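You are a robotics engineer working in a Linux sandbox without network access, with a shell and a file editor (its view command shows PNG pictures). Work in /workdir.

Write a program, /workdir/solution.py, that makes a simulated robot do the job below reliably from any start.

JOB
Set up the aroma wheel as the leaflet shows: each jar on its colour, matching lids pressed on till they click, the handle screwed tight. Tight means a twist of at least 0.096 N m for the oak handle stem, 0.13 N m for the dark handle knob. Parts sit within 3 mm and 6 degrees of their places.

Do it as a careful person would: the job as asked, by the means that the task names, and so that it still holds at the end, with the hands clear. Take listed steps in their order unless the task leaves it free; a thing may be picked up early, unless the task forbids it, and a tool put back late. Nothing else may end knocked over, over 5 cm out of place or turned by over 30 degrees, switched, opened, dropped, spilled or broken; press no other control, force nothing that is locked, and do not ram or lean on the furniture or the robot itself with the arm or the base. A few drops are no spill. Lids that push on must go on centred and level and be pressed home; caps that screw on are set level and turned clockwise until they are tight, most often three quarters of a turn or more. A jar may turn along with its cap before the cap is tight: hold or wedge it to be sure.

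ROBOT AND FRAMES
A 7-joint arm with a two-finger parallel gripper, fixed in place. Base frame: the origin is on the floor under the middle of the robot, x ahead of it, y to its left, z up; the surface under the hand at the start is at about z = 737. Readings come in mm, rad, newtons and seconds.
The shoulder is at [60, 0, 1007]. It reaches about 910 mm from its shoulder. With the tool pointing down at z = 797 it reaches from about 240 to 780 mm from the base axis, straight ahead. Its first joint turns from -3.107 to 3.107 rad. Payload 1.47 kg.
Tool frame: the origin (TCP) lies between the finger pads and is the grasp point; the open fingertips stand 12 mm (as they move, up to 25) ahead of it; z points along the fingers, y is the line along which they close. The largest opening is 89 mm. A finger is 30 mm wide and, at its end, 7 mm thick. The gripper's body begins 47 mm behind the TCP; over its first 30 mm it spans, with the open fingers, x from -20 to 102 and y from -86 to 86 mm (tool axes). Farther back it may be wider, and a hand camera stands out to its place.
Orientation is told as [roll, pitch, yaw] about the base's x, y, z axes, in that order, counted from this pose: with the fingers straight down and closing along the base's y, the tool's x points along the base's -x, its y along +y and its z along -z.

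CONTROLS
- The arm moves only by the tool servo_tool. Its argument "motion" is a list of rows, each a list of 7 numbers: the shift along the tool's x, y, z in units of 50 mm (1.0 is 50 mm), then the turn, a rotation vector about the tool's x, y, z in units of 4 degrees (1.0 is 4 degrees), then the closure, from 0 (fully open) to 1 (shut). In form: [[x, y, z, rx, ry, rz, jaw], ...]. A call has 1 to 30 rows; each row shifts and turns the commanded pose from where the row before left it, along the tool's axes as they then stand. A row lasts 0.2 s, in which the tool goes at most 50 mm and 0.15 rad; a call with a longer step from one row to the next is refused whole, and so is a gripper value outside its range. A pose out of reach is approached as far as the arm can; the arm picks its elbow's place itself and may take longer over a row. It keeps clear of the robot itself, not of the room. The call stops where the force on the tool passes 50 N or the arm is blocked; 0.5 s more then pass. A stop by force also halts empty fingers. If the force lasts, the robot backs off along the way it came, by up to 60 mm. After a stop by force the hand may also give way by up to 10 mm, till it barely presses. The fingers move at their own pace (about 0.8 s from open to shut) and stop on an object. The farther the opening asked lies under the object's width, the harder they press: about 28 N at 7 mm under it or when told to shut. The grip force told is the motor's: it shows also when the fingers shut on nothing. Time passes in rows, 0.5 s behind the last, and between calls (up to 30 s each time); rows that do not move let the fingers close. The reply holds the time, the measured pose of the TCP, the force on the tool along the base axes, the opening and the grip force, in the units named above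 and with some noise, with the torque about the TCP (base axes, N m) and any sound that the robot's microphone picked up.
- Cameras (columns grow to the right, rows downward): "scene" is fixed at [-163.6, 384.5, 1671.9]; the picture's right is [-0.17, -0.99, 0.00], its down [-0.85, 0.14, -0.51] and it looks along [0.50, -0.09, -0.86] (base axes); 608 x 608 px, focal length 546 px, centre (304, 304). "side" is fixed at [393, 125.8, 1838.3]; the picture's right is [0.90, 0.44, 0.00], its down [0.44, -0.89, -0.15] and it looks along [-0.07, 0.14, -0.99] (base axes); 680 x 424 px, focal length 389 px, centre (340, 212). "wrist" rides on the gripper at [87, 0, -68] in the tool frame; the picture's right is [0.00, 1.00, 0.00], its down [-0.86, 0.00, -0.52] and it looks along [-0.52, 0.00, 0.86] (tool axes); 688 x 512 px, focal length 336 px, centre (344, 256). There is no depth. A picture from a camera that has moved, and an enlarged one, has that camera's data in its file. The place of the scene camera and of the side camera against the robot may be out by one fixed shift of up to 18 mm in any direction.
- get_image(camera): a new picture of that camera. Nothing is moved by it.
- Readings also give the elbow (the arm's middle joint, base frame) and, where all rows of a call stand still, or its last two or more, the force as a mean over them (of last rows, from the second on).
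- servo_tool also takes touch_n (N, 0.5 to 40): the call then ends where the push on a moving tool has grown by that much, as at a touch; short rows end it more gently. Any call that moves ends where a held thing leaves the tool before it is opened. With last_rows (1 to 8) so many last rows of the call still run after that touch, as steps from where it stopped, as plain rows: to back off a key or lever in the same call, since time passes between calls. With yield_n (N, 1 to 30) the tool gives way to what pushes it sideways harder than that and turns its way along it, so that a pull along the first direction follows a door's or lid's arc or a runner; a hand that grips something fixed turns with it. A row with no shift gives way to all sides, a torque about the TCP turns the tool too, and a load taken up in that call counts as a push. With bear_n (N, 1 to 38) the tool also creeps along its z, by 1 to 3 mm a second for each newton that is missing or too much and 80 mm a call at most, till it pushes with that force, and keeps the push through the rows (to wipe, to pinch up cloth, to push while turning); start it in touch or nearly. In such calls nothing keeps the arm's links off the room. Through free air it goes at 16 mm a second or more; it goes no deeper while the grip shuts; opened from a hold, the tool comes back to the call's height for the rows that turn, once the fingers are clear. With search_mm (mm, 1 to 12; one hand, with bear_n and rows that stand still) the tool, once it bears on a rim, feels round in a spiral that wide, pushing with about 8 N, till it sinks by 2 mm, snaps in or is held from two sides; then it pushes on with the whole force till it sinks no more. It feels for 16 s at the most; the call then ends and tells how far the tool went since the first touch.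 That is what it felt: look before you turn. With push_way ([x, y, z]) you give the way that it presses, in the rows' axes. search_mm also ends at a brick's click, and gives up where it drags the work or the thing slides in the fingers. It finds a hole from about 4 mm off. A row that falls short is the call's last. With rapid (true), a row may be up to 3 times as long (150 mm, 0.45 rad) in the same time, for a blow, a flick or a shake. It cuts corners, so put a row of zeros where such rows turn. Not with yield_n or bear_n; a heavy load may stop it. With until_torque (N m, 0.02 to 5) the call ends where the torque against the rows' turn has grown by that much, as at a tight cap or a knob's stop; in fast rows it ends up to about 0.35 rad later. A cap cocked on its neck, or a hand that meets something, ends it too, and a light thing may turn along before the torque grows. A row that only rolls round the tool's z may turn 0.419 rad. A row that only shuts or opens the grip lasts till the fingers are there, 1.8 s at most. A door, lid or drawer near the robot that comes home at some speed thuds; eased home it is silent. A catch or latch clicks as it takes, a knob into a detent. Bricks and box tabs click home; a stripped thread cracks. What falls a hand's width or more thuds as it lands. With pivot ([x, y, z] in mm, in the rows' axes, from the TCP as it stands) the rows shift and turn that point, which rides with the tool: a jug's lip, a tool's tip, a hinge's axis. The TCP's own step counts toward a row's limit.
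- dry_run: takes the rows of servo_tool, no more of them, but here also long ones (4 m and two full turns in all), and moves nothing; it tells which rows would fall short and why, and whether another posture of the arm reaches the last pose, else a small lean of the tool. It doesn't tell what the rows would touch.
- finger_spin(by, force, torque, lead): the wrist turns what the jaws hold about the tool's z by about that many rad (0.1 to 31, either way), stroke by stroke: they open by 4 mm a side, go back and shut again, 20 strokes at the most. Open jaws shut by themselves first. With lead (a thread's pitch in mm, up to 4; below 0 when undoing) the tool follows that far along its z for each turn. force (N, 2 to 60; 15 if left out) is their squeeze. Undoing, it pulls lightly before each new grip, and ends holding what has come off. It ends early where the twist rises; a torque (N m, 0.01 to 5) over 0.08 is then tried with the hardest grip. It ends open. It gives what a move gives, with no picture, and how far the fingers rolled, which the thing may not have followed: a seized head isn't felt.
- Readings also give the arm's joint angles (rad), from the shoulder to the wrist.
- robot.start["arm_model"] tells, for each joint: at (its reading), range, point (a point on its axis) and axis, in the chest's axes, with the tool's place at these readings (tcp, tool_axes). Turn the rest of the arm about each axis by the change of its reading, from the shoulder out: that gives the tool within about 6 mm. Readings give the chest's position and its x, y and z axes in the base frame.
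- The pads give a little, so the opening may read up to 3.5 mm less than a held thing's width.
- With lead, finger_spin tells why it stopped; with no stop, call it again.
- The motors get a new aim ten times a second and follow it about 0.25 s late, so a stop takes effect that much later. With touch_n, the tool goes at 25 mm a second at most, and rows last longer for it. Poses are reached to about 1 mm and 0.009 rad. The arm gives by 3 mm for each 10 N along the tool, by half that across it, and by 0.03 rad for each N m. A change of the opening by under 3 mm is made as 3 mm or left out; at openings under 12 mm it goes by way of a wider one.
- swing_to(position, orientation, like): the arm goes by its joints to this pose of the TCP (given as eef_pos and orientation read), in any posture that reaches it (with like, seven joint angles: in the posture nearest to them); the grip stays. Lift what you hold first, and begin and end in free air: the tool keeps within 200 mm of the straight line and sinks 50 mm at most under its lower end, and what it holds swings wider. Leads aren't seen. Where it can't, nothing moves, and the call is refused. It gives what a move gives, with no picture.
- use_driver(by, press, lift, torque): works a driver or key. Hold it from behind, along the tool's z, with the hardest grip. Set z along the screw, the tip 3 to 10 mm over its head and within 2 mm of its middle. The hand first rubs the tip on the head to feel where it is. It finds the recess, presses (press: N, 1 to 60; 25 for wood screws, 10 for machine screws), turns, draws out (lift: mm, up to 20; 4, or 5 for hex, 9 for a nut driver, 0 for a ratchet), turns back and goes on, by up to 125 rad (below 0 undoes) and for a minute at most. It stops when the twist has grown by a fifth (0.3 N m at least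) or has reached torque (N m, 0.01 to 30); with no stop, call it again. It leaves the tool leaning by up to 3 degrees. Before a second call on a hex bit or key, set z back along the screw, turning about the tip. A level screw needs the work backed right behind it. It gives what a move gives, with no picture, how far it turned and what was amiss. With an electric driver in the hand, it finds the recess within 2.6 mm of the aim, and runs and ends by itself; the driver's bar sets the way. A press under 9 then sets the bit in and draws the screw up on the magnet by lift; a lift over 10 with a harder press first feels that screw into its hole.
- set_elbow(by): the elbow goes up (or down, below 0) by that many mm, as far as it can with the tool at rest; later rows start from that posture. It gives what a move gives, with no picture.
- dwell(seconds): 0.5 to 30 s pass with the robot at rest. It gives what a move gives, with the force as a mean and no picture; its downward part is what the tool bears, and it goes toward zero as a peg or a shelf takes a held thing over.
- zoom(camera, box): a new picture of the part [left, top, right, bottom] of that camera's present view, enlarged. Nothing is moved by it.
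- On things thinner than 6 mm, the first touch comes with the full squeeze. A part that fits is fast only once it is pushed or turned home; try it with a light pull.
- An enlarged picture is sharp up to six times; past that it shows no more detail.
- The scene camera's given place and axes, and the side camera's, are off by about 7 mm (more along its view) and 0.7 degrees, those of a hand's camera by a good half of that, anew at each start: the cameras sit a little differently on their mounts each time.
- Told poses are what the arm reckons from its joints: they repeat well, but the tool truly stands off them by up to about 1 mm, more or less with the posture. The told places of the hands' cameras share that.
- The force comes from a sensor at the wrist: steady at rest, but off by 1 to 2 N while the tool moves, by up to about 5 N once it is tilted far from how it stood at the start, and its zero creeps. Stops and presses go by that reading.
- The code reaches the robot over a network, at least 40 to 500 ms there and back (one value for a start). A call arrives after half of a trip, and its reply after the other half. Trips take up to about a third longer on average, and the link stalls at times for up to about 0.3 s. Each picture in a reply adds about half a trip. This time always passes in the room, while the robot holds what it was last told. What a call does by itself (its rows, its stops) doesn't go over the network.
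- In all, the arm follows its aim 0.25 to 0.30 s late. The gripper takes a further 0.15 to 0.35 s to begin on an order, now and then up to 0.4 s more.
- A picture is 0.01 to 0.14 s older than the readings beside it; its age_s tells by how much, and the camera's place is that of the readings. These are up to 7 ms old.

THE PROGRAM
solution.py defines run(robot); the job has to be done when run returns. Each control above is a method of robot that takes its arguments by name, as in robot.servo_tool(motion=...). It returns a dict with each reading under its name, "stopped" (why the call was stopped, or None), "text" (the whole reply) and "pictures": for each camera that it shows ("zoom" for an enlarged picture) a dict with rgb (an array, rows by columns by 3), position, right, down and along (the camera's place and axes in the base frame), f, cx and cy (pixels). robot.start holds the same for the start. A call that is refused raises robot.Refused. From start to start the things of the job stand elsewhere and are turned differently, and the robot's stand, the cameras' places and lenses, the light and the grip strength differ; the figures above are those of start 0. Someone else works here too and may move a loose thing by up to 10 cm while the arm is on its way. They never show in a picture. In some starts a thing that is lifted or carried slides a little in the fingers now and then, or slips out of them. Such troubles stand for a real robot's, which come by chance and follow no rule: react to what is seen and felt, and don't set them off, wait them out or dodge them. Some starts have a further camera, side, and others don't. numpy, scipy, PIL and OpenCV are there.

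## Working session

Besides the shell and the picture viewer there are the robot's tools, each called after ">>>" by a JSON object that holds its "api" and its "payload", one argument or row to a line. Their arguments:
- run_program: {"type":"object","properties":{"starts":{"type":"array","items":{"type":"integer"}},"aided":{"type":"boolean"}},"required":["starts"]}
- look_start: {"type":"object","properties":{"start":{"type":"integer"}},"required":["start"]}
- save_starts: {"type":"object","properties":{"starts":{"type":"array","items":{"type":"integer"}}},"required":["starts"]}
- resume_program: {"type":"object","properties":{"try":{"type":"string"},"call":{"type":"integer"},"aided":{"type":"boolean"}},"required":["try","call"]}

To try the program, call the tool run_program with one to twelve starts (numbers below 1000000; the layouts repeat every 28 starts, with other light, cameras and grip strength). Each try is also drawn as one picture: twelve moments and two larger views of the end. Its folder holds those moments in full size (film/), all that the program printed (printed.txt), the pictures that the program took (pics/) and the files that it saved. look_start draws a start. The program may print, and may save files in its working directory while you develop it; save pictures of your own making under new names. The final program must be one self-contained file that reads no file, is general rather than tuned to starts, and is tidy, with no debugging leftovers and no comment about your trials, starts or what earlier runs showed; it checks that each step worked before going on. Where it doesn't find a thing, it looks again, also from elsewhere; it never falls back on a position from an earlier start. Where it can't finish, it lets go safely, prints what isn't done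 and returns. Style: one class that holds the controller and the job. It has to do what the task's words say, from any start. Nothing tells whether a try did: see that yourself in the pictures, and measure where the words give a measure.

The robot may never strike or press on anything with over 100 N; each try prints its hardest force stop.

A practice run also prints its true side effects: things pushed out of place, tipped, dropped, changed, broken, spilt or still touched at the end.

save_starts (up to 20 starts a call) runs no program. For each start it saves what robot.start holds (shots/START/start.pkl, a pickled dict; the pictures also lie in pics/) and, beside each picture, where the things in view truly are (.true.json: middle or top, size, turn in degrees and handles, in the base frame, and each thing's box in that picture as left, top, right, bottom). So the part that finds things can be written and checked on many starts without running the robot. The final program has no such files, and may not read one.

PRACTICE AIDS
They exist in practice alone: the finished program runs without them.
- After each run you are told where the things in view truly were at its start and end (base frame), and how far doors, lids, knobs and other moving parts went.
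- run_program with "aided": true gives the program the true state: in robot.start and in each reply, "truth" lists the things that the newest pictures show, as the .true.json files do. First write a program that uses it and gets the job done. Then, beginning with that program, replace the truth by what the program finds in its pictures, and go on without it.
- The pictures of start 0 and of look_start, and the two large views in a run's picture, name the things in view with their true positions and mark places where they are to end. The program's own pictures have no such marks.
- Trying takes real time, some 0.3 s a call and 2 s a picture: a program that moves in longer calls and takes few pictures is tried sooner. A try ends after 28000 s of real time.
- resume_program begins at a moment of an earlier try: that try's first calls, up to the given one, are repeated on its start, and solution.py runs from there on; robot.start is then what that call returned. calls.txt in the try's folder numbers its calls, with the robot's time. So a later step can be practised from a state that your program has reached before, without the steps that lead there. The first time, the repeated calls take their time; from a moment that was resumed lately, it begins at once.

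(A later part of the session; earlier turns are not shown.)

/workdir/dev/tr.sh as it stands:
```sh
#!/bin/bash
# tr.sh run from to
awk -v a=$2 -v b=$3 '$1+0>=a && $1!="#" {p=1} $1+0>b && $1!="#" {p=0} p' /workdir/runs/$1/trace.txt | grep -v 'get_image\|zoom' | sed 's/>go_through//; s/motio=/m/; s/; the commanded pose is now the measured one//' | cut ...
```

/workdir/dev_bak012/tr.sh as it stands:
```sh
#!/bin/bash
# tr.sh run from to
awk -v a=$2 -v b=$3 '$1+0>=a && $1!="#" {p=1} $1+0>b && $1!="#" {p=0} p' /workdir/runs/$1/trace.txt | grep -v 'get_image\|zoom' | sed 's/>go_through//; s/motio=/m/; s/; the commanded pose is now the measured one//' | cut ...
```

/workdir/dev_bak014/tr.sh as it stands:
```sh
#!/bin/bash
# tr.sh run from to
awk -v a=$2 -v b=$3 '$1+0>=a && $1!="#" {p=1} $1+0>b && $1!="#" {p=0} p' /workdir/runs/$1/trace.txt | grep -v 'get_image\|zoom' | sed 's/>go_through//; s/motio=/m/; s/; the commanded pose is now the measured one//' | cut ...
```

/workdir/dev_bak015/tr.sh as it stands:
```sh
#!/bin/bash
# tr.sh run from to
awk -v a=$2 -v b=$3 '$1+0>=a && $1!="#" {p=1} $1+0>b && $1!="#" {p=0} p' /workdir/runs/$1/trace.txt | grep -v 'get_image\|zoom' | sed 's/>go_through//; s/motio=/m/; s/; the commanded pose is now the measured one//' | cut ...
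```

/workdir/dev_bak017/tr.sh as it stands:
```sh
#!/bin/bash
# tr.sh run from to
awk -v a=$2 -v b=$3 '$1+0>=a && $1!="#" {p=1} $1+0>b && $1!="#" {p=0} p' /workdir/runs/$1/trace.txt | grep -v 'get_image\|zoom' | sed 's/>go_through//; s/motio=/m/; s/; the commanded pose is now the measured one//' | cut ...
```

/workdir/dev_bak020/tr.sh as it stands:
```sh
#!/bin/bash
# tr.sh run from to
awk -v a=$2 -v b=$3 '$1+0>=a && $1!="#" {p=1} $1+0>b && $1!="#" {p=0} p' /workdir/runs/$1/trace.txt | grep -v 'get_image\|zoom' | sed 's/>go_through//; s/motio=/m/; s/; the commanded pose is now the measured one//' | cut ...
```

>>> {"api": "run_program", "payload": {
  "starts": [103,112,113,114,115,116,117,118,119,120,121,122],
  "aided": true
}}

```text
start 103: the program ran to its end; ended at 1212 s after 556 calls; force stops 0; side effects: none; picture: runs/021_start103/film.png
truly, at the start (base frame, mm): aroma wheel middle [397.0, 360.0, 756.0], turned -47.0 degrees; lemon aroma jar middle [432.0, 578.0, 762.0], turned -76.0 degrees; apple aroma jar middle [165.0, 505.0, 762.0], turned -11.0 degrees; peach aroma jar middle [252.0, 726.0, 762.0], turned 73.0 degrees; rose aroma jar middle [531.0, 493.0, 762.0], turned -85.0 degrees; cherry aroma jar middle [205.0, 420.0, 762.0], turned -42.0 degrees; plum aroma jar middle [221.0, 672.0, 762.0], turned -68.0 degrees; violet aroma jar middle [144.0, 448.0, 762.0], turned -47.0 degrees; vanilla aroma jar middle [19.0, 581.0, 762.0], turned 109.0 degrees; brass collar middle [561.0, 219.0, 742.0], turned 171.0 degrees; yellow jar lid middle [719.0, 305.0, 745.0], turned 33.0 degrees; green jar lid middle [689.0, 58.0, 745.0], turned -27.0 degrees; orange jar lid middle [484.0, 134.0, 745.0], turned -38.0 degrees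; pink jar lid middle [528.0, 84.0, 745.0], turned 78.0 degrees; red jar lid middle [568.0, 32.0, 745.0], turned 18.0 degrees; purple jar lid middle [665.0, 409.0, 745.0], turned -7.0 degrees
truly, at the end (base frame, mm): aroma wheel middle [397.0, 360.0, 756.0], turned -48.0 degrees; lemon aroma jar middle [367.0, 295.0, 781.0], turned 115.0 degrees; apple aroma jar middle [422.0, 292.0, 781.0], turned -158.0 degrees; peach aroma jar middle [462.0, 330.0, 781.0], turned -27.0 degrees; rose aroma jar middle [464.0, 384.0, 781.0], turned -113.0 degrees; cherry aroma jar middle [428.0, 425.0, 781.0], turned -49.0 degrees; plum aroma jar middle [373.0, 428.0, 781.0], turned -36.0 degrees; violet aroma jar middle [332.0, 391.0, 781.0], turned 31.0 degrees; vanilla aroma jar middle [330.0, 336.0, 781.0], turned -143.0 degrees; brass collar middle [396.0, 360.0, 840.0], turned -175.0 degrees; yellow jar lid middle [367.0, 295.0, 807.0], turned -103.0 degrees; green jar lid middle [422.0, 292.0, 807.0], turned -102.0 degrees; orange jar lid middle [462.0, 330.0, 807.0], turned -80.0 degrees; pink jar lid middle [464.0, 384.0, 807.0], turned 87.0 degrees; red jar lid middle [428.0, 425.0, 807.0], turned 79.0 degrees; purple jar lid middle [373.0, 428.0, 807.0], turned 69.0 degrees
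48  the fingers missed the oak stem
556  The aroma wheel is set up.
556  real s 1518

start 112: the program ran to its end; ended at 1410 s after 561 calls; force stops 0; side effects: none; picture: runs/021_start112/film.png
truly, at the start (base frame, mm): aroma wheel middle [431.0, 365.0, 750.0], turned 135.0 degrees; lemon aroma jar middle [181.0, 499.0, 757.0], turned -86.0 degrees; apple aroma jar middle [224.0, 301.0, 757.0], turned 18.0 degrees; peach aroma jar middle [297.0, 646.0, 757.0], turned -41.0 degrees; rose aroma jar middle [247.0, 403.0, 757.0], turned -154.0 degrees; cherry aroma jar middle [373.0, 639.0, 757.0], turned -143.0 degrees; plum aroma jar middle [110.0, 470.0, 757.0], turned -163.0 degrees; violet aroma jar middle [229.0, 594.0, 757.0], turned -106.0 degrees; vanilla aroma jar middle [131.0, 403.0, 757.0], turned -17.0 degrees; brass collar middle [607.0, 64.0, 736.0], turned 146.0 degrees; yellow jar lid middle [555.0, 224.0, 740.0], turned 142.0 degrees; green jar lid middle [366.0, 181.0, 740.0], turned 69.0 degrees; orange jar lid middle [509.0, 85.0, 740.0], turned -52.0 degrees; pink jar lid middle [552.0, 128.0, 740.0], turned 112.0 degrees; red jar lid middle [693.0, 305.0, 740.0], turned 51.0 degrees; purple jar lid middle [764.0, 284.0, 740.0], turned 114.0 degrees
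truly, at the end (base frame, mm): aroma wheel middle [431.0, 365.0, 750.0], turned 135.0 degrees; lemon aroma jar middle [458.0, 431.0, 776.0], turned -96.0 degrees; apple aroma jar middle [404.0, 432.0, 776.0], turned 68.0 degrees; peach aroma jar middle [365.0, 394.0, 776.0], turned 47.0 degrees; rose aroma jar middle [363.0, 338.0, 776.0], turned -17.0 degrees; cherry aroma jar middle [402.0, 299.0, 776.0], turned 165.0 degrees; plum aroma jar middle [458.0, 299.0, 776.0], turned 47.0 degrees; violet aroma jar middle [497.0, 338.0, 776.0], turned 158.0 degrees; vanilla aroma jar middle [497.0, 392.0, 776.0], turned -75.0 degrees; brass collar middle [430.0, 366.0, 834.0], turned 176.0 degrees; yellow jar lid middle [458.0, 431.0, 801.0], turned -179.0 degrees; green jar lid middle [404.0, 432.0, 801.0], turned 150.0 degrees; orange jar lid middle [365.0, 394.0, 801.0], turned 89.0 degrees; pink jar lid middle [363.0, 338.0, 801.0], turned -58.0 degrees; red jar lid middle [402.0, 299.0, 801.0], turned -88.0 degrees; purple jar lid middle [458.0, 299.0, 801.0], turned 24.0 degrees
292 red jar stopped in row 6: the held thing left the tool
561  The aroma wheel is set up.
561  real s 1696

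start 113: the program ran to its end; ended at 1711 s after 730 calls; force stops 0; side effects: none; picture: runs/021_start113/film.png
truly, at the start (base frame, mm): aroma wheel middle [335.0, 366.0, 766.0], turned -55.0 degrees; lemon aroma jar middle [381.0, 647.0, 772.0], turned -141.0 degrees; apple aroma jar middle [405.0, 708.0, 772.0], turned -106.0 degrees; peach aroma jar middle [160.0, 309.0, 772.0], turned -43.0 degrees; rose aroma jar middle [285.0, 772.0, 772.0], turned 91.0 degrees; cherry aroma jar middle [236.0, 549.0, 772.0], turned -29.0 degrees; plum aroma jar middle [165.0, 488.0, 772.0], turned 130.0 degrees; violet aroma jar middle [295.0, 614.0, 772.0], turned 120.0 degrees; vanilla aroma jar middle [114.0, 576.0, 772.0], turned 119.0 degrees; brass collar middle [602.0, 206.0, 752.0], turned -177.0 degrees; yellow jar lid middle [431.0, 63.0, 755.0], turned -97.0 degrees; green jar lid middle [583.0, 99.0, 755.0], turned -138.0 degrees; orange jar lid middle [719.0, 276.0, 755.0], turned 140.0 degrees; pink jar lid middle [539.0, 276.0, 755.0], turned 149.0 degrees; red jar lid middle [613.0, 21.0, 755.0], turned 148.0 degrees; purple jar lid middle [488.0, 126.0, 755.0], turned 75.0 degrees
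truly, at the end (base frame, mm): aroma wheel middle [335.0, 366.0, 766.0], turned -55.0 degrees; lemon aroma jar middle [296.0, 304.0, 791.0], turned 51.0 degrees; apple aroma jar middle [351.0, 296.0, 791.0], turned 121.0 degrees; peach aroma jar middle [396.0, 328.0, 791.0], turned -148.0 degrees; rose aroma jar middle [405.0, 381.0, 791.0], turned 43.0 degrees; cherry aroma jar middle [374.0, 427.0, 791.0], turned -43.0 degrees; plum aroma jar middle [320.0, 435.0, 791.0], turned 154.0 degrees; violet aroma jar middle [275.0, 404.0, 791.0], turned -163.0 degrees; vanilla aroma jar middle [266.0, 350.0, 791.0], turned -134.0 degrees; brass collar middle [335.0, 365.0, 850.0], turned -150.0 degrees; yellow jar lid middle [296.0, 304.0, 816.0], turned -157.0 degrees; green jar lid middle [351.0, 296.0, 816.0], turned 136.0 degrees; orange jar lid middle [396.0, 328.0, 816.0], turned 84.0 degrees; pink jar lid middle [405.0, 381.0, 816.0], turned 133.0 degrees; red jar lid middle [374.0, 427.0, 816.0], turned -131.0 degrees; purple jar lid middle [320.0, 435.0, 816.0], turned 161.0 degrees
51  the fingers missed the oak stem
97 oak stem stopped in row 4: the held thing left the tool
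161 brass collar stopped in row 5: the held thing left the tool
526 yellow lid stopped in row 13: the held thing left the tool
692 red lid stopped in row 12: the held thing left the tool
730  The aroma wheel is set up.
730  real s 1990

start 114: the program ran to its end; ended at 1153 s after 537 calls; force stops 0; side effects: none; picture: runs/021_start114/film.png
truly, at the start (base frame, mm): aroma wheel middle [431.0, 341.0, 753.0], turned 52.0 degrees; lemon aroma jar middle [226.0, 552.0, 759.0], turned 54.0 degrees; apple aroma jar middle [70.0, 461.0, 759.0], turned -62.0 degrees; peach aroma jar middle [239.0, 389.0, 759.0], turned 162.0 degrees; rose aroma jar middle [182.0, 462.0, 759.0], turned 172.0 degrees; cherry aroma jar middle [324.0, 180.0, 759.0], turned -168.0 degrees; plum aroma jar middle [256.0, 490.0, 759.0], turned 99.0 degrees; violet aroma jar middle [209.0, 310.0, 759.0], turned -160.0 degrees; vanilla aroma jar middle [453.0, 544.0, 759.0], turned -3.0 degrees; brass collar middle [724.0, 99.0, 739.0], turned -54.0 degrees; yellow jar lid middle [449.0, 112.0, 742.0], turned 14.0 degrees; green jar lid middle [509.0, 90.0, 742.0], turned -55.0 degrees; orange jar lid middle [642.0, 398.0, 742.0], turned -74.0 degrees; pink jar lid middle [585.0, 223.0, 742.0], turned -170.0 degrees; red jar lid middle [609.0, -63.0, 742.0], turned 20.0 degrees; purple jar lid middle [594.0, 71.0, 742.0], turned 55.0 degrees
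truly, at the end (base frame, mm): aroma wheel middle [431.0, 341.0, 753.0], turned 52.0 degrees; lemon aroma jar middle [501.0, 321.0, 778.0], turned -34.0 degrees; apple aroma jar middle [494.0, 376.0, 778.0], turned -119.0 degrees; peach aroma jar middle [450.0, 410.0, 778.0], turned 164.0 degrees; rose aroma jar middle [396.0, 404.0, 778.0], turned -143.0 degrees; cherry aroma jar middle [362.0, 360.0, 778.0], turned -38.0 degrees; plum aroma jar middle [368.0, 305.0, 778.0], turned -130.0 degrees; violet aroma jar middle [412.0, 272.0, 778.0], turned 31.0 degrees; vanilla aroma jar middle [467.0, 278.0, 778.0], turned -118.0 degrees; brass collar middle [431.0, 341.0, 837.0], turned -159.0 degrees; yellow jar lid middle [501.0, 321.0, 803.0], turned -18.0 degrees; green jar lid middle [494.0, 376.0, 803.0], turned -36.0 degrees; orange jar lid middle [450.0, 410.0, 803.0], turned 0.0 degrees; pink jar lid middle [396.0, 404.0, 803.0], turned -73.0 degrees; red jar lid middle [362.0, 360.0, 803.0], turned -170.0 degrees; purple jar lid middle [368.0, 305.0, 803.0], turned -113.0 degrees
95 brass collar stopped in row 16: the held thing left the tool
537  The aroma wheel is set up.
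537  real s 1483

start 115: the program ran to its end; ended at 1141 s after 534 calls; force stops 0; side effects: none; picture: runs/021_start115/film.png
truly, at the start (base frame, mm): aroma wheel middle [377.0, 416.0, 764.0], turned -36.0 degrees; lemon aroma jar middle [206.0, 478.0, 771.0], turned 59.0 degrees; apple aroma jar middle [171.0, 570.0, 771.0], turned -91.0 degrees; peach aroma jar middle [43.0, 425.0, 771.0], turned 176.0 degrees; rose aroma jar middle [269.0, 281.0, 771.0], turned -66.0 degrees; cherry aroma jar middle [168.0, 355.0, 771.0], turned -22.0 degrees; plum aroma jar middle [264.0, 559.0, 771.0], turned -119.0 degrees; violet aroma jar middle [198.0, 671.0, 771.0], turned 80.0 degrees; vanilla aroma jar middle [59.0, 635.0, 771.0], turned 28.0 degrees; brass collar middle [527.0, 308.0, 750.0], turned -81.0 degrees; yellow jar lid middle [641.0, 152.0, 754.0], turned -60.0 degrees; green jar lid middle [770.0, 245.0, 754.0], turned 32.0 degrees; orange jar lid middle [467.0, 238.0, 754.0], turned 14.0 degrees; pink jar lid middle [631.0, 358.0, 754.0], turned -108.0 degrees; red jar lid middle [488.0, 124.0, 754.0], turned 115.0 degrees; purple jar lid middle [413.0, 193.0, 754.0], turned 18.0 degrees
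truly, at the end (base frame, mm): aroma wheel middle [377.0, 416.0, 764.0], turned -36.0 degrees; lemon aroma jar middle [360.0, 346.0, 790.0], turned -116.0 degrees; apple aroma jar middle [415.0, 354.0, 790.0], turned 135.0 degrees; peach aroma jar middle [447.0, 399.0, 790.0], turned 72.0 degrees; rose aroma jar middle [438.0, 453.0, 790.0], turned -88.0 degrees; cherry aroma jar middle [394.0, 485.0, 790.0], turned -18.0 degrees; plum aroma jar middle [340.0, 478.0, 790.0], turned -68.0 degrees; violet aroma jar middle [307.0, 433.0, 790.0], turned 168.0 degrees; vanilla aroma jar middle [316.0, 378.0, 790.0], turned 148.0 degrees; brass collar middle [377.0, 415.0, 848.0], turned -68.0 degrees; yellow jar lid middle [360.0, 346.0, 815.0], turned -179.0 degrees; green jar lid middle [415.0, 354.0, 815.0], turned -45.0 degrees; orange jar lid middle [447.0, 399.0, 815.0], turned -27.0 degrees; pink jar lid middle [438.0, 453.0, 815.0], turned -109.0 degrees; red jar lid middle [394.0, 485.0, 815.0], turned 175.0 degrees; purple jar lid middle [340.0, 478.0, 815.0], turned 111.0 degrees
534  The aroma wheel is set up.
534  real s 1517

start 116: the program ran to its end; ended at 1315 s after 611 calls; force stops 0; side effects: none; picture: runs/021_start116/film.png
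truly, at the start (base frame, mm): aroma wheel middle [478.0, 287.0, 749.0], turned -49.0 degrees; lemon aroma jar middle [202.0, 449.0, 756.0], turned -1.0 degrees; apple aroma jar middle [309.0, 356.0, 756.0], turned -156.0 degrees; peach aroma jar middle [363.0, 624.0, 756.0], turned -135.0 degrees; rose aroma jar middle [296.0, 572.0, 756.0], turned 98.0 degrees; cherry aroma jar middle [418.0, 101.0, 756.0], turned -18.0 degrees; plum aroma jar middle [471.0, 495.0, 756.0], turned -120.0 degrees; violet aroma jar middle [345.0, 446.0, 756.0], turned 161.0 degrees; vanilla aroma jar middle [191.0, 526.0, 756.0], turned 62.0 degrees; brass collar middle [640.0, 25.0, 735.0], turned 48.0 degrees; yellow jar lid middle [537.0, -10.0, 739.0], turned 45.0 degrees; green jar lid middle [837.0, 231.0, 739.0], turned 167.0 degrees; orange jar lid middle [790.0, 176.0, 739.0], turned -166.0 degrees; pink jar lid middle [709.0, 218.0, 739.0], turned 53.0 degrees; red jar lid middle [634.0, 218.0, 739.0], turned 51.0 degrees; purple jar lid middle [596.0, -86.0, 739.0], turned -91.0 degrees
truly, at the end (base frame, mm): aroma wheel middle [478.0, 287.0, 749.0], turned -49.0 degrees; lemon aroma jar middle [446.0, 223.0, 775.0], turned 168.0 degrees; apple aroma jar middle [501.0, 219.0, 775.0], turned 76.0 degrees; peach aroma jar middle [542.0, 255.0, 775.0], turned 136.0 degrees; rose aroma jar middle [547.0, 310.0, 775.0], turned 48.0 degrees; cherry aroma jar middle [509.0, 351.0, 775.0], turned 29.0 degrees; plum aroma jar middle [455.0, 356.0, 775.0], turned -62.0 degrees; violet aroma jar middle [414.0, 320.0, 775.0], turned -103.0 degrees; vanilla aroma jar middle [409.0, 264.0, 775.0], turned 177.0 degrees; brass collar middle [477.0, 287.0, 833.0], turned -84.0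 degrees; yellow jar lid middle [446.0, 223.0, 800.0], turned -71.0 degrees; green jar lid middle [501.0, 219.0, 800.0], turned 94.0 degrees; orange jar lid middle [542.0, 255.0, 800.0], turned 155.0 degrees; pink jar lid middle [547.0, 310.0, 800.0], turned 51.0 degrees; red jar lid middle [509.0, 351.0, 800.0], turned 93.0 degrees; purple jar lid middle [455.0, 356.0, 800.0], turned 27.0 degrees
48  the fingers missed the oak stem
611  The aroma wheel is set up.
611  real s 1780

start 117: the program ran to its end; ended at 1321 s after 551 calls; force stops 0; side effects: none; picture: runs/021_start117/film.png
truly, at the start (base frame, mm): aroma wheel middle [400.0, 468.0, 766.0], turned 51.0 degrees; lemon aroma jar middle [265.0, 568.0, 773.0], turned 56.0 degrees; apple aroma jar middle [228.0, 651.0, 773.0], turned -51.0 degrees; peach aroma jar middle [297.0, 613.0, 773.0], turned 9.0 degrees; rose aroma jar middle [192.0, 556.0, 773.0], turned 113.0 degrees; cherry aroma jar middle [60.0, 549.0, 773.0], turned 115.0 degrees; plum aroma jar middle [188.0, 397.0, 773.0], turned -73.0 degrees; violet aroma jar middle [238.0, 812.0, 773.0], turned -153.0 degrees; vanilla aroma jar middle [130.0, 432.0, 773.0], turned -59.0 degrees; brass collar middle [437.0, 215.0, 752.0], turned 38.0 degrees; yellow jar lid middle [641.0, 304.0, 756.0], turned 116.0 degrees; green jar lid middle [542.0, 382.0, 756.0], turned 179.0 degrees; orange jar lid middle [328.0, 323.0, 756.0], turned -138.0 degrees; pink jar lid middle [393.0, 265.0, 756.0], turned -154.0 degrees; red jar lid middle [606.0, 60.0, 756.0], turned 108.0 degrees; purple jar lid middle [614.0, 235.0, 756.0], turned -87.0 degrees
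truly, at the end (base frame, mm): aroma wheel middle [400.0, 468.0, 766.0], turned 51.0 degrees; lemon aroma jar middle [470.0, 448.0, 792.0], turned -30.0 degrees; apple aroma jar middle [464.0, 502.0, 792.0], turned -102.0 degrees; peach aroma jar middle [421.0, 538.0, 792.0], turned 20.0 degrees; rose aroma jar middle [366.0, 532.0, 792.0], turned 154.0 degrees; cherry aroma jar middle [332.0, 489.0, 792.0], turned -172.0 degrees; plum aroma jar middle [337.0, 433.0, 792.0], turned 64.0 degrees; violet aroma jar middle [379.0, 399.0, 792.0], turned 43.0 degrees; vanilla aroma jar middle [435.0, 405.0, 792.0], turned 159.0 degrees; brass collar middle [401.0, 468.0, 850.0], turned 75.0 degrees; yellow jar lid middle [470.0, 448.0, 817.0], turned 72.0 degrees; green jar lid middle [464.0, 502.0, 817.0], turned -170.0 degrees; orange jar lid middle [421.0, 538.0, 817.0], turned -118.0 degrees; pink jar lid middle [366.0, 532.0, 817.0], turned -75.0 degrees; red jar lid middle [332.0, 489.0, 817.0], turned -95.0 degrees; purple jar lid middle [337.0, 433.0, 817.0], turned 99.0 degrees
117 dark knob stopped in row 8: the held thing left the tool
551  The aroma wheel is set up.
551  real s 1584

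start 118: the program ran to its end; ended at 1270 s after 579 calls; force stops 0; side effects: none; picture: runs/021_start118/film.png
truly, at the start (base frame, mm): aroma wheel middle [423.0, 443.0, 749.0], turned -45.0 degrees; lemon aroma jar middle [74.0, 646.0, 755.0], turned 50.0 degrees; apple aroma jar middle [213.0, 572.0, 755.0], turned -65.0 degrees; peach aroma jar middle [241.0, 356.0, 755.0], turned -44.0 degrees; rose aroma jar middle [262.0, 665.0, 755.0], turned -67.0 degrees; cherry aroma jar middle [230.0, 746.0, 755.0], turned 166.0 degrees; plum aroma jar middle [274.0, 791.0, 755.0], turned -97.0 degrees; violet aroma jar middle [104.0, 581.0, 755.0], turned -25.0 degrees; vanilla aroma jar middle [168.0, 703.0, 755.0], turned -144.0 degrees; brass collar middle [476.0, 238.0, 735.0], turned -28.0 degrees; yellow jar lid middle [582.0, 204.0, 738.0], turned 87.0 degrees; green jar lid middle [613.0, 404.0, 738.0], turned 85.0 degrees; orange jar lid middle [546.0, 129.0, 738.0], turned -173.0 degrees; pink jar lid middle [554.0, 311.0, 738.0], turned 135.0 degrees; red jar lid middle [534.0, 593.0, 738.0], turned -127.0 degrees; purple jar lid middle [644.0, 101.0, 738.0], turned -70.0 degrees
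truly, at the end (base frame, mm): aroma wheel middle [423.0, 443.0, 749.0], turned -45.0 degrees; lemon aroma jar middle [396.0, 376.0, 774.0], turned -140.0 degrees; apple aroma jar middle [452.0, 376.0, 774.0], turned 153.0 degrees; peach aroma jar middle [490.0, 416.0, 774.0], turned -129.0 degrees; rose aroma jar middle [489.0, 470.0, 774.0], turned -117.0 degrees; cherry aroma jar middle [450.0, 509.0, 774.0], turned 155.0 degrees; plum aroma jar middle [395.0, 509.0, 774.0], turned -95.0 degrees; violet aroma jar middle [357.0, 470.0, 774.0], turned 47.0 degrees; vanilla aroma jar middle [357.0, 415.0, 774.0], turned -23.0 degrees; brass collar middle [423.0, 442.0, 833.0], turned -10.0 degrees; yellow jar lid middle [396.0, 376.0, 799.0], turned -42.0 degrees; green jar lid middle [452.0, 376.0, 799.0], turned -18.0 degrees; orange jar lid middle [490.0, 416.0, 799.0], turned 150.0 degrees; pink jar lid middle [489.0, 470.0, 799.0], turned 125.0 degrees; red jar lid middle [450.0, 509.0, 799.0], turned -110.0 degrees; purple jar lid middle [395.0, 509.0, 799.0], turned 34.0 degrees
579  The aroma wheel is set up.
579  real s 1570

start 119: the program ran to its end; ended at 1146 s after 548 calls; force stops 0; side effects: none; picture: runs/021_start119/film.png
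truly, at the start (base frame, mm): aroma wheel middle [524.0, 86.0, 756.0], turned -84.0 degrees; lemon aroma jar middle [569.0, 247.0, 763.0], turned 24.0 degrees; apple aroma jar middle [605.0, 389.0, 763.0], turned -51.0 degrees; peach aroma jar middle [343.0, 68.0, 763.0], turned 170.0 degrees; rose aroma jar middle [386.0, 362.0, 763.0], turned -31.0 degrees; cherry aroma jar middle [391.0, 254.0, 763.0], turned -54.0 degrees; plum aroma jar middle [628.0, 307.0, 763.0], turned 46.0 degrees; violet aroma jar middle [538.0, 433.0, 763.0], turned 174.0 degrees; vanilla aroma jar middle [334.0, 422.0, 763.0], turned 151.0 degrees; brass collar middle [527.0, -186.0, 742.0], turned 31.0 degrees; yellow jar lid middle [453.0, -267.0, 746.0], turned 15.0 degrees; green jar lid middle [607.0, -145.0, 746.0], turned -116.0 degrees; orange jar lid middle [636.0, -325.0, 746.0], turned -34.0 degrees; pink jar lid middle [623.0, -241.0, 746.0], turned 126.0 degrees; red jar lid middle [369.0, -93.0, 746.0], turned -87.0 degrees; purple jar lid middle [412.0, -198.0, 746.0], turned 172.0 degrees
truly, at the end (base frame, mm): aroma wheel middle [524.0, 86.0, 756.0], turned -84.0 degrees; lemon aroma jar middle [460.0, 52.0, 782.0], turned -149.0 degrees; apple aroma jar middle [504.0, 17.0, 782.0], turned 166.0 degrees; peach aroma jar middle [558.0, 23.0, 782.0], turned 94.0 degrees; rose aroma jar middle [592.0, 65.0, 782.0], turned -96.0 degrees; cherry aroma jar middle [587.0, 120.0, 782.0], turned -64.0 degrees; plum aroma jar middle [546.0, 155.0, 782.0], turned 91.0 degrees; violet aroma jar middle [491.0, 150.0, 782.0], turned -111.0 degrees; vanilla aroma jar middle [456.0, 107.0, 782.0], turned -103.0 degrees; brass collar middle [524.0, 86.0, 840.0], turned 52.0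 degrees; yellow jar lid middle [460.0, 52.0, 807.0], turned -98.0 degrees; green jar lid middle [504.0, 17.0, 807.0], turned 153.0 degrees; orange jar lid middle [558.0, 23.0, 807.0], turned -68.0 degrees; pink jar lid middle [592.0, 65.0, 807.0], turned 132.0 degrees; red jar lid middle [587.0, 120.0, 807.0], turned -43.0 degrees; purple jar lid middle [546.0, 155.0, 807.0], turned -87.0 degrees
384 white lid stopped in row 10: the held thing left the tool
548  The aroma wheel is set up.
548  real s 1480

start 120: the program ran to its end; ended at 1153 s after 543 calls; force stops 0; side effects: none; picture: runs/021_start120/film.png
truly, at the start (base frame, mm): aroma wheel middle [438.0, 284.0, 757.0], turned -50.0 degrees; lemon aroma jar middle [207.0, 358.0, 764.0], turned -139.0 degrees; apple aroma jar middle [478.0, 684.0, 764.0], turned -101.0 degrees; peach aroma jar middle [299.0, 528.0, 764.0], turned 67.0 degrees; rose aroma jar middle [234.0, 490.0, 764.0], turned 99.0 degrees; cherry aroma jar middle [248.0, 569.0, 764.0], turned 12.0 degrees; plum aroma jar middle [409.0, 571.0, 764.0], turned 75.0 degrees; violet aroma jar middle [375.0, 96.0, 764.0], turned -15.0 degrees; vanilla aroma jar middle [174.0, 464.0, 764.0], turned 78.0 degrees; brass collar middle [659.0, 177.0, 743.0], turned 163.0 degrees; yellow jar lid middle [662.0, 22.0, 747.0], turned 109.0 degrees; green jar lid middle [463.0, 503.0, 747.0], turned 112.0 degrees; orange jar lid middle [506.0, 117.0, 747.0], turned 57.0 degrees; pink jar lid middle [491.0, -13.0, 747.0], turned -108.0 degrees; red jar lid middle [553.0, 158.0, 747.0], turned 70.0 degrees; purple jar lid middle [423.0, 34.0, 747.0], turned -175.0 degrees
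truly, at the end (base frame, mm): aroma wheel middle [438.0, 284.0, 757.0], turned -50.0 degrees; lemon aroma jar middle [405.0, 220.0, 783.0], turned 36.0 degrees; apple aroma jar middle [460.0, 215.0, 783.0], turned 145.0 degrees; peach aroma jar middle [502.0, 251.0, 783.0], turned -26.0 degrees; rose aroma jar middle [507.0, 306.0, 783.0], turned 46.0 degrees; cherry aroma jar middle [470.0, 347.0, 783.0], turned 3.0 degrees; plum aroma jar middle [417.0, 353.0, 783.0], turned 123.0 degrees; violet aroma jar middle [374.0, 318.0, 783.0], turned 121.0 degrees; vanilla aroma jar middle [369.0, 263.0, 783.0], turned -162.0 degrees; brass collar middle [438.0, 284.0, 842.0], turned 174.0 degrees; yellow jar lid middle [405.0, 220.0, 808.0], turned -10.0 degrees; green jar lid middle [460.0, 215.0, 808.0], turned -11.0 degrees; orange jar lid middle [502.0, 251.0, 808.0], turned 15.0 degrees; pink jar lid middle [507.0, 306.0, 808.0], turned -89.0 degrees; red jar lid middle [470.0, 347.0, 808.0], turned 115.0 degrees; purple jar lid middle [416.0, 353.0, 808.0], turned -72.0 degrees
543  The aroma wheel is set up.
543  real s 1470

start 121: the program ran to its end; ended at 1094 s after 524 calls; force stops 0; side effects: none; picture: runs/021_start121/film.png
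truly, at the start (base frame, mm): aroma wheel middle [497.0, 326.0, 752.0], turned -44.0 degrees; lemon aroma jar middle [246.0, 500.0, 758.0], turned -33.0 degrees; apple aroma jar middle [248.0, 327.0, 758.0], turned 125.0 degrees; peach aroma jar middle [291.0, 367.0, 758.0], turned 50.0 degrees; rose aroma jar middle [347.0, 403.0, 758.0], turned 26.0 degrees; cherry aroma jar middle [544.0, 513.0, 758.0], turned 17.0 degrees; plum aroma jar middle [98.0, 562.0, 758.0], turned 153.0 degrees; violet aroma jar middle [432.0, 534.0, 758.0], turned 168.0 degrees; vanilla aroma jar middle [495.0, 567.0, 758.0], turned -29.0 degrees; brass collar middle [729.0, 219.0, 738.0], turned 160.0 degrees; yellow jar lid middle [631.0, 45.0, 741.0], turned -93.0 degrees; green jar lid middle [301.0, 291.0, 741.0], turned -89.0 degrees; orange jar lid middle [640.0, -35.0, 741.0], turned 36.0 degrees; pink jar lid middle [760.0, 79.0, 741.0], turned 171.0 degrees; red jar lid middle [851.0, 238.0, 741.0], turned 42.0 degrees; purple jar lid middle [566.0, 73.0, 741.0], turned -104.0 degrees
truly, at the end (base frame, mm): aroma wheel middle [497.0, 326.0, 752.0], turned -44.0 degrees; lemon aroma jar middle [470.0, 259.0, 777.0], turned 146.0 degrees; apple aroma jar middle [526.0, 261.0, 777.0], turned -1.0 degrees; peach aroma jar middle [564.0, 300.0, 777.0], turned -29.0 degrees; rose aroma jar middle [562.0, 355.0, 777.0], turned -5.0 degrees; cherry aroma jar middle [523.0, 392.0, 777.0], turned 40.0 degrees; plum aroma jar middle [468.0, 392.0, 777.0], turned -179.0 degrees; violet aroma jar middle [430.0, 353.0, 777.0], turned -87.0 degrees; vanilla aroma jar middle [430.0, 297.0, 777.0], turned 113.0 degrees; brass collar middle [497.0, 327.0, 836.0], turned 175.0 degrees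; yellow jar lid middle [470.0, 259.0, 803.0], turned 150.0 degrees; green jar lid middle [526.0, 261.0, 803.0], turned 154.0 degrees; orange jar lid middle [564.0, 300.0, 803.0], turned 18.0 degrees; pink jar lid middle [562.0, 355.0, 803.0], turned -172.0 degrees; red jar lid middle [523.0, 392.0, 803.0], turned 94.0 degrees; purple jar lid middle [468.0, 392.0, 803.0], turned 1.0 degrees
524  The aroma wheel is set up.
524  real s 1422

start 122: the program ran to its end; ended at 1135 s after 523 calls; force stops 0; side effects: none; picture: runs/021_start122/film.png
truly, at the start (base frame, mm): aroma wheel middle [610.0, 231.0, 754.0], turned -93.0 degrees; lemon aroma jar middle [634.0, 413.0, 761.0], turned -168.0 degrees; apple aroma jar middle [357.0, 395.0, 761.0], turned 75.0 degrees; peach aroma jar middle [516.0, 587.0, 761.0], turned 39.0 degrees; rose aroma jar middle [439.0, 347.0, 761.0], turned -60.0 degrees; cherry aroma jar middle [427.0, 527.0, 761.0], turned -31.0 degrees; plum aroma jar middle [681.0, 486.0, 761.0], turned 174.0 degrees; violet aroma jar middle [379.0, 160.0, 761.0], turned 63.0 degrees; vanilla aroma jar middle [386.0, 279.0, 761.0], turned -34.0 degrees; brass collar middle [755.0, -123.0, 740.0], turned 80.0 degrees; yellow jar lid middle [466.0, 44.0, 744.0], turned 83.0 degrees; green jar lid middle [583.0, -47.0, 744.0], turned -125.0 degrees; orange jar lid middle [399.0, 59.0, 744.0], turned -180.0 degrees; pink jar lid middle [747.0, 65.0, 744.0], turned -164.0 degrees; red jar lid middle [546.0, -114.0, 744.0], turned -108.0 degrees; purple jar lid middle [646.0, 63.0, 744.0], turned 109.0 degrees
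truly, at the end (base frame, mm): aroma wheel middle [610.0, 231.0, 754.0], turned -93.0 degrees; lemon aroma jar middle [542.0, 208.0, 780.0], turned -26.0 degrees; apple aroma jar middle [578.0, 166.0, 780.0], turned -94.0 degrees; peach aroma jar middle [634.0, 163.0, 780.0], turned -85.0 degrees; rose aroma jar middle [675.0, 200.0, 780.0], turned -128.0 degrees; cherry aroma jar middle [677.0, 254.0, 780.0], turned -67.0 degrees; plum aroma jar middle [640.0, 296.0, 780.0], turned -160.0 degrees; violet aroma jar middle [587.0, 299.0, 780.0], turned 145.0 degrees; vanilla aroma jar middle [546.0, 263.0, 780.0], turned 80.0 degrees; brass collar middle [611.0, 231.0, 838.0], turned 108.0 degrees; yellow jar lid middle [542.0, 208.0, 805.0], turned -105.0 degrees; green jar lid middle [578.0, 166.0, 805.0], turned 124.0 degrees; orange jar lid middle [634.0, 163.0, 805.0], turned 101.0 degrees; pink jar lid middle [675.0, 200.0, 805.0], turned 113.0 degrees; red jar lid middle [677.0, 254.0, 805.0], turned -75.0 degrees; purple jar lid middle [640.0, 296.0, 805.0], turned 150.0 degrees
523  The aroma wheel is set up.
523  real s 1459
```

```bash
cd /workdir && for r in 103 116; do dev/tr.sh 021_start$r 42 68 210 | grep -v 'get_image\|zoom\|look_at'; echo; done; dev/tr.sh 021_start113 42 100 210 | grep -v 'get_image\|zoom\|look_at'
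```

```text
  # views 3
  # settle oak stem [247.91 629.28 749.24] [-0.11 -0.99  0.  ] | 2.34/0.82[-0.11 -0.99  0.  ]stem 1.70/0.53[0.12 0.99 0.  ]stem 0.88/0.34[0. 0. 1.]stem 
43 arrive>travel  m30 110.9 [241.8,574.2,833.9] [-0.4,0.1,0.4] [-0.09,-0.04,-0.04] 38.7 0.1 [1.5,-0.2,0.6,0.3,2.5] 
  # find oak stem True 0.97 0.73 [248.29 629.08 749.24] [-0.12 -0.99  0.  ]  [1. 0.]
45 reach_for>move  m2 112.3 [241.9,573.7,825.3] [-0.2,-0.1,0.2] [-0.05,-0.02,-0.03] 38.7 0.1 [1.5,-0.2,0.6,0.3,2.5] 
46 pick>reach_for>feel  m12 touch=6 115.4 [242.1,573.9,768.6] [-0.2,0.2,0.2] [-0.08,-0.02,-0.02] 38.7 0.1 [1.4,-0.1,0.7,0.1,2.3] 
47 take_upright>pick>grip  m1 116.8 [242.0,573.9,768.5] [-0.1,0.1,0.1] [-0.07,0.0,-0.02] 14.7 0.1 [1.4,-0.1,0.7,0.1,2.3] 
48 take_upright>pick>grip  m1 118.3 [242.0,573.9,768.5] [-0.1,0.2,0.1] [-0.08,-0.01,-0.02] 38.7 0.1 [1.4,-0.1,0.7,0.1,2.3] 
  # PRINT Trying again: the fingers missed the oak stem
49 rise>move  m4 119.7 [241.5,573.9,809.2] [-0.3,0.3,0.0] [-0.09,-0.04,-0.03] 38.7 0.1 [1.5,-0.2,0.6,0.2,2.4] 
  # stock oak stem 0.83 0.75 None [371.22 619.72 749.24] [-0.86 -0.51  0.  ]
  # views 3
  # settle oak stem [371.65 619.45 749.24] [-0.86 -0.5   0.  ] | 2.30/0.81[-0.86 -0.5   0.  ]stem 1.71/0.51[0.86 0.5  0.  ]stem 0.88/0.29[0. 0. 1.]stem 
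63 arrive>travel  m27 158.0 [322.8,591.0,833.9] [-0.4,0.5,-0.1] [-0.11,-0.04,-0.07] 38.7 0.0 [1.3,-0.1,-0.9,0.4,-1.7] 
  # find oak stem True 0.85 0.71 [370.7  619.92 749.24] [-0.86 -0.51  0.  ]  [0.97 0.02]
65 reach_for>move  m2 159.4 [321.4,590.4,825.7] [-0.2,0.4,0.0] [-0.09,-0.02,-0.05] 38.7 0.2 [1.3,-0.1,-0.9,0.4,-1.6] 
66 pick>reach_for>feel  m12 touch=6 162.5 [321.8,591.0,768.5] [-0.2,0.4,0.1] [-0.09,-0.02,-0.06] 38.7 0.0 [1.4,-0.2,-1.0,0.3,-1.5] 
67 take_upright>pick>grip  m1 163.8 [321.8,590.9,768.5] [-0.3,0.6,0.2] [-0.12,-0.02,-0.08] 24.9 22.3 [1.4,-0.2,-1.0,0.3,-1.5] 

  # views 3
  # settle oak stem [239.47 289.51 743.17] [ 0.66 -0.75  0.  ] | 2.38/0.91[ 0.66 -0.75  0.  ]stem 1.74/0.56[-0.66  0.75  0.  ]stem 0.81/0.25[0. 0. 1.]stem 
43 arrive>travel  m19 104.6 [278.7,244.6,827.4] [-0.4,-0.4,0.6] [0.01,-0.07,-0.06] 38.8 0.0 [1.9,-1.6,0.2,0.7,-2.0] 
  # find oak stem True 0.96 0.71 [237.65 290.26 743.17] [ 0.66 -0.75  0.  ]  [1.   0.07]
45 reach_for>move  m2 106.1 [276.4,245.3,819.9] [-0.2,-0.5,0.7] [0.02,-0.06,-0.05] 38.8 0.0 [2.0,-1.6,0.2,0.7,-2.0] 
46 pick>reach_for>feel  m12 touch=6 109.1 [276.6,245.4,761.3] [-0.3,-0.7,0.6] [0.03,-0.06,-0.07] 38.8 0.0 [2.2,-1.9,0.1,0.6,-2.1] 
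47 take_upright>pick>grip  m1 110.3 [276.7,245.4,761.4] [-0.4,-0.6,0.5] [0.02,-0.07,-0.07] 14.8 0.0 [2.2,-1.9,0.1,0.6,-2.1] 
48 take_upright>pick>grip  m1 111.7 [276.7,245.3,761.4] [-0.3,-0.6,0.6] [0.02,-0.07,-0.07] 38.8 0.1 [2.2,-1.9,0.1,0.6,-2.1] 
  # PRINT Trying again: the fingers missed the oak stem
49 rise>move  m3 112.9 [276.5,245.7,801.7] [-0.4,-0.9,0.4] [0.06,-0.05,-0.09] 38.8 0.0 [2.1,-1.7,0.2,0.7,-2.1] 
50 straighten_arm>travel  m19 117.3 [344.4,323.4,1061.0] [-0.3,-0.5,0.3] [0.09,-0.05,0.0] 14.0 0.1 [1.4,-0.5,-0.1,1.4,0.1] 
  # stock oak stem 0.82 0.75 None [199.42 350.74 743.17] [ 0.63 -0.77  0.  ]
  # views 3
  # settle oak stem [199.74 350.64 743.17] [ 0.64 -0.77  0.  ] | 2.38/0.90[ 0.64 -0.77  0.  ]stem 1.76/0.57[-0.64  0.77  0.  ]stem 0.83/0.23[0. 0. 1.]stem 
65 arrive>travel  m17 147.0 [238.2,305.9,827.2] [-0.7,-0.8,0.6] [0.04,-0.12,-0.12] 38.8 0.0 [2.2,-1.5,0.5,0.6,-2.1] 
  # find oak stem True 0.83 0.72 [198.22 350.43 743.17] [ 0.64 -0.77  0.  ]  [1.  0.3]
67 reach_for>move  m2 148.4 [235.4,305.1,819.1] [-0.4,-0.6,0.7] [0.02,-0.08,-0.06] 38.8 0.0 [2.2,-1.6,0.5,0.5,-2.1] 
68 pick>reach_for>feel  m12 touch=6 151.4 [235.4,305.3,761.6] [-0.2,-0.4,0.6] [0.0,-0.06,-0.05] 38.8 0.0 [2.5,-1.9,0.5,0.4,-2.2] 

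  # views 3
  # settle oak stem [111.69 725.55 759.45] [ 0.98 -0.19  0.  ] | 2.35/0.74[ 0.98 -0.19  0.  ]stem 1.75/0.49[-0.98  0.19  0.  ]stem 0.60/0.23[0. 0. 1.]stem 
46 arrive>travel  m19 134.4 [166.1,710.9,846.7] [0.1,0.0,0.6] [-0.02,-0.01,0.0] 38.9 0.0 [1.4,-0.0,0.4,1.0,1.3] 
  # find oak stem True 0.90 0.71 [111.58 724.9  759.45] [ 0.98 -0.19  0.  ]  [1.   0.25]
48 reach_for>move  m2 136.7 [165.2,710.3,838.6] [-0.4,0.0,0.1] [0.0,-0.04,-0.01] 38.9 0.2 [1.4,-0.0,0.4,1.0,1.3] 
49 pick>reach_for>feel  m12 touch=6 140.0 [165.4,711.4,780.6] [-0.2,-0.4,0.2] [0.04,-0.03,-0.01] 38.9 0.1 [1.4,-0.0,0.4,0.9,1.3] 
50 take_upright>pick>grip  m1 141.7 [165.5,711.2,780.6] [-0.2,-0.5,0.1] [0.05,-0.02,-0.02] 14.9 0.0 [1.4,-0.0,0.4,0.9,1.3] 
51 take_upright>pick>grip  m1 143.2 [165.5,711.2,780.6] [-0.1,-0.4,0.1] [0.04,-0.02,-0.01] 38.9 0.1 [1.4,-0.0,0.4,0.9,1.3] 
  # PRINT Trying again: the fingers missed the oak stem
52 rise>move  m3 144.7 [165.3,710.6,819.9] [0.2,0.2,0.3] [-0.05,0.02,0.01] 38.9 0.0 [1.4,-0.0,0.4,0.9,1.3] 
  # stock oak stem 0.90 0.86 None [121.84 838.5  759.45] [ 0.53 -0.85  0.  ]
  # stock purple jar 0.76 0.66 [159.89 492.51 747.15] [166.77 486.76 747.15] [0. 0. 1.]
  # views 3
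  # settle oak stem [122.26 839.61 759.45] [ 0.52 -0.85  0.  ] | 2.49/0.98[ 0.52 -0.85  0.  ]stem 1.80/0.58[-0.52  0.85  0.  ]stem 0.61/0.18[0. 0. 1.]stem 
66 arrive>travel  m12 179.4 [153.7,789.6,845.0] [0.1,-0.2,1.2] [-0.06,0.0,0.0] 38.9 0.0 [1.0,0.6,0.2,0.5,-1.1] 
  # find oak stem True 0.82 0.68 [122.14 839.22 759.45] [ 0.52 -0.86  0.  ]  [0.93 0.38]
68 reach_for>move  m2 181.6 [152.7,788.5,835.1] [0.2,-0.2,0.2] [-0.02,0.02,0.01] 38.9 0.1 [1.0,0.6,0.2,0.4,-1.1] 
69 pick>reach_for>feel  m12 touch=6 184.9 [152.9,788.1,777.2] [0.0,-0.4,0.0] [0.02,0.01,-0.01] 38.9 0.0 [1.0,0.6,0.2,0.4,-1.2] 
70 take_upright>pick>grip  m1 186.7 [153.0,788.0,777.3] [0.0,-0.4,0.1] [0.03,0.01,-0.02] 24.8 24.8 [1.0,0.6,0.2,0.4,-1.2] 
  # gripped oak stem [0.48 0.16 0.48] 0.73
73 arrive>travel  m30 194.9 [425.2,547.7,888.4] [0.1,-0.4,-0.4] [0.03,0.03,-0.04] 24.8 24.5 [0.7,0.1,0.6,1.5,1.0] 
74 arrive>travel  m3 196.7 [431.7,537.6,856.4] [-0.3,-0.5,-0.8] [0.04,0.01,-0.06] 24.8 24.8 [0.7,0.1,0.6,1.5,1.1] 
  # held stem [ 0.18 -0.4   0.18] 0.0 0.70
77 set_down>move  m3 199.4 [432.2,536.6,827.0] [0.5,-0.3,-0.2] [-0.01,0.03,0.0] 24.8 24.5 [0.7,0.1,0.6,1.5,1.1] 
78 take_upright>set_down>feel  m28 touch=4 202.9 [432.0,536.6,806.7] [0.0,-0.6,0.7] [-0.02,0.0,-0.01] 24.8 24.6 [0.7,0.1,0.6,1.4,1.0] stopped in row 13: touch
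  # set down -1.2 [ 0. -0.  1.]
79 set_down>release>grip  m1 204.6 [432.0,536.7,806.8] [0.1,-0.2,0.3] [-0.02,-0.02,-0.01] 44.9 0.0 [0.7,0.1,0.6,1.4,1.0] 
80 rise>move  m3 206.1 [432.1,536.5,832.4] [-0.2,-0.5,-0.1] [0.04,-0.01,-0.06] 44.9 0.0 [0.7,0.1,0.6,1.5,1.1] 
  # views 1
  # settle oak stem [417.52 544.89 747.15] [0. 0. 1.] | 2.43/1.00[0. 0. 1.]stem 0.44/0.19[-0.02 -1.    0.  ]stem 0.44/0.20[ 0.99 -0.16  0.  ]stem 
90 arrive>travel  m9 226.6 [417.1,544.9,868.1] [-0.2,-0.1,-0.1] [-0.02,-0.02,0.0] 42.9 0.1 [0.8,0.2,-0.2,1.1,0.1] 
  # find oak stem True 0.88 0.81 [417.52 544.64 747.15]   [0.98 0.02]
92 reach_for>move  m2 228.6 [417.5,544.0,860.9] [-0.2,-0.2,0.5] [0.01,-0.03,0.0] 42.9 0.0 [0.8,0.2,-0.2,1.1,0.1] 
93 pick>reach_for>feel  m10 touch=6 231.6 [417.5,544.6,814.0] [0.2,0.0,0.5] [-0.02,0.03,0.0] 42.9 0.0 [0.8,0.2,-0.2,1.0,0.1] 
94 take_upright>pick>grip  m1 233.2 [417.4,544.8,814.4] [0.0,0.0,0.7] [0.0,0.01,0.0] 24.8 24.5 [0.8,0.2,-0.2,1.0,0.1] 
  # gripped oak stem [0.55 0.83 0.  ] 0.57
97 arrive>travel  m11 236.3 [406.8,517.5,895.4] [0.3,-0.1,0.9] [-0.01,0.04,0.0] 14.9 0.0 [0.8,0.2,-0.1,1.1,0.1] stopped in row 4: the held thing left the tool
  # PRINT Trying again: stopped in row 4: the held thing left the tool
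98 rise>move  m4 238.0 [406.7,517.7,935.4] [-0.1,-0.3,0.3] [0.02,0.0,0.0] 14.9 0.1 [0.8,0.2,-0.1,1.2,0.1] 
```

View /workdir/runs/021_start113/film.png

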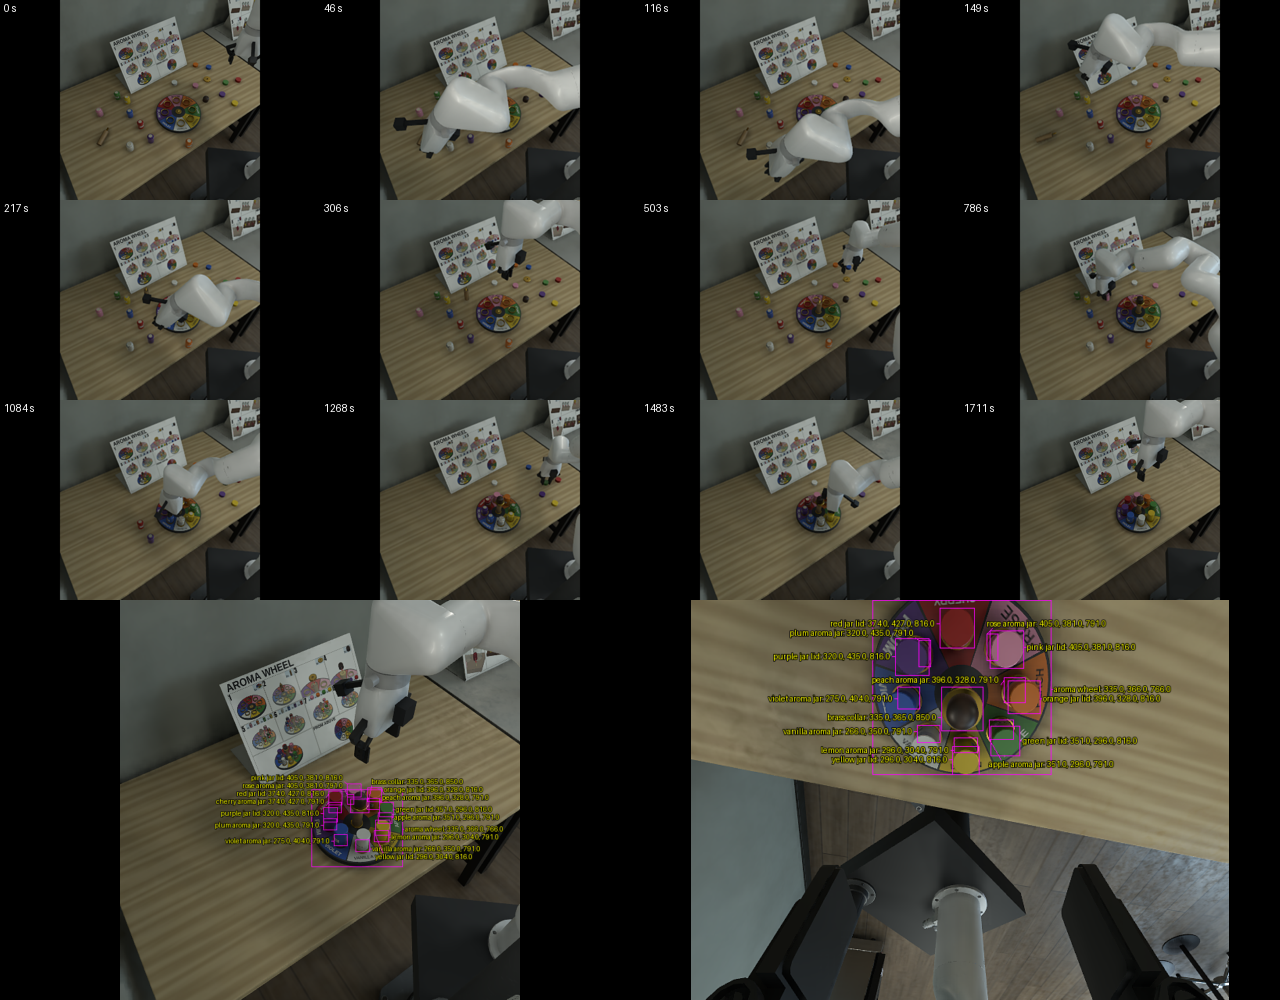

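```bash
cd /workdir && ls runs/021_start113 runs/021_start113/film; ls /workdir /workdir/dev; grep -h 'screwed\|finger_spin' runs/021_start113/trace.txt | cut -c1-330
```

```text
runs/021_start113:
calls.txt
film
film.png
log.pkl
pics
printed.txt
solution.py
trace.txt

runs/021_start113/film:
00_0s.png
01_46s.png
02_116s.png
03_149s.png
04_217s.png
05_306s.png
06_503s.png
07_786s.png
08_1084s.png
09_1268s.png
10_1483s.png
11_1711s.png
/workdir:
__pycache__
dev
dev_bak012
dev_bak014
dev_bak015
dev_bak017
dev_bak020
pics
runs
shots
solution.py
start0

/workdir/dev:
base.py
build.sh
cal.py
data.py
dbg.py
ed.py
events.py
fk.py
held.py
heldtest.py
k.py
m.jpg
m.png
m2.jpg
m2.png
mont.py
p0_head.py
p1_motion.py
p2_vision.py
p3_parts.py
p4_plan.py
p5_job.py
prof.py
prof2.py
rl.py
sheet.py
sheet0.jpg
sheet12.jpg
sheet18.jpg
sheet24.jpg
sheet6.jpg
slides.py
stats.py
stocktest.py
surveytest.py
t1.py
t2.py
tablemap.py
test_survey.py
tr.sh
wcases.py
wtest.py
x1.py
x2.py
x3.py
x4.py
150 fit>screw>spin finger_spin by=13.0 force=20 lead=1.25 torqu=0.14400000000000002 394.4 [334.7,365.0,839.5] [0.2,-0.1,0.0] [-0.01,0.03,0.0] 37.6 0.1 [0.6,0.3,-0.0,0.8,0.5] fingers rolled: 13.003 | strokes: 6
151 fit>screw>spin finger_spin by=13.0 force=20 lead=1.25 torqu=0.14400000000000002 453.6 [335.1,365.1,837.1] [0.1,0.2,0.3] [-0.05,0.01,0.0] 37.6 0.1 [0.5,0.4,-0.1,0.7,0.1] fingers rolled: 11.764 | strokes: 7 | stopped: the twist at the wrist rose to the torque asked for
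  # screwed stem True 24.8
212 fit>screw>spin finger_spin by=13.0 force=20 lead=1.25 torqu=0.195 632.5 [334.7,365.6,888.0] [0.2,-0.1,0.0] [-0.02,0.03,0.01] 47.5 0.0 [0.5,0.4,-0.0,0.9,0.5] fingers rolled: 13.003 | strokes: 6
213 fit>screw>spin finger_spin by=13.0 force=20 lead=1.25 torqu=0.195 685.8 [334.8,365.5,885.1] [0.2,-0.2,0.3] [0.01,0.02,0.0] 47.5 0.1 [0.5,0.4,-0.1,0.9,0.9] fingers rolled: 13.003 | strokes: 6
214 fit>screw>spin finger_spin by=13.0 force=20 lead=1.25 torqu=0.195 745.8 [334.9,365.6,882.5] [0.3,0.0,0.6] [-0.02,0.04,0.01] 47.5 0.0 [0.5,0.5,-0.1,0.8,0.3] fingers rolled: 11.572 | strokes: 7 | stopped: the twist at the wrist rose to the torque asked for
  # screwed knob True 37.6
```

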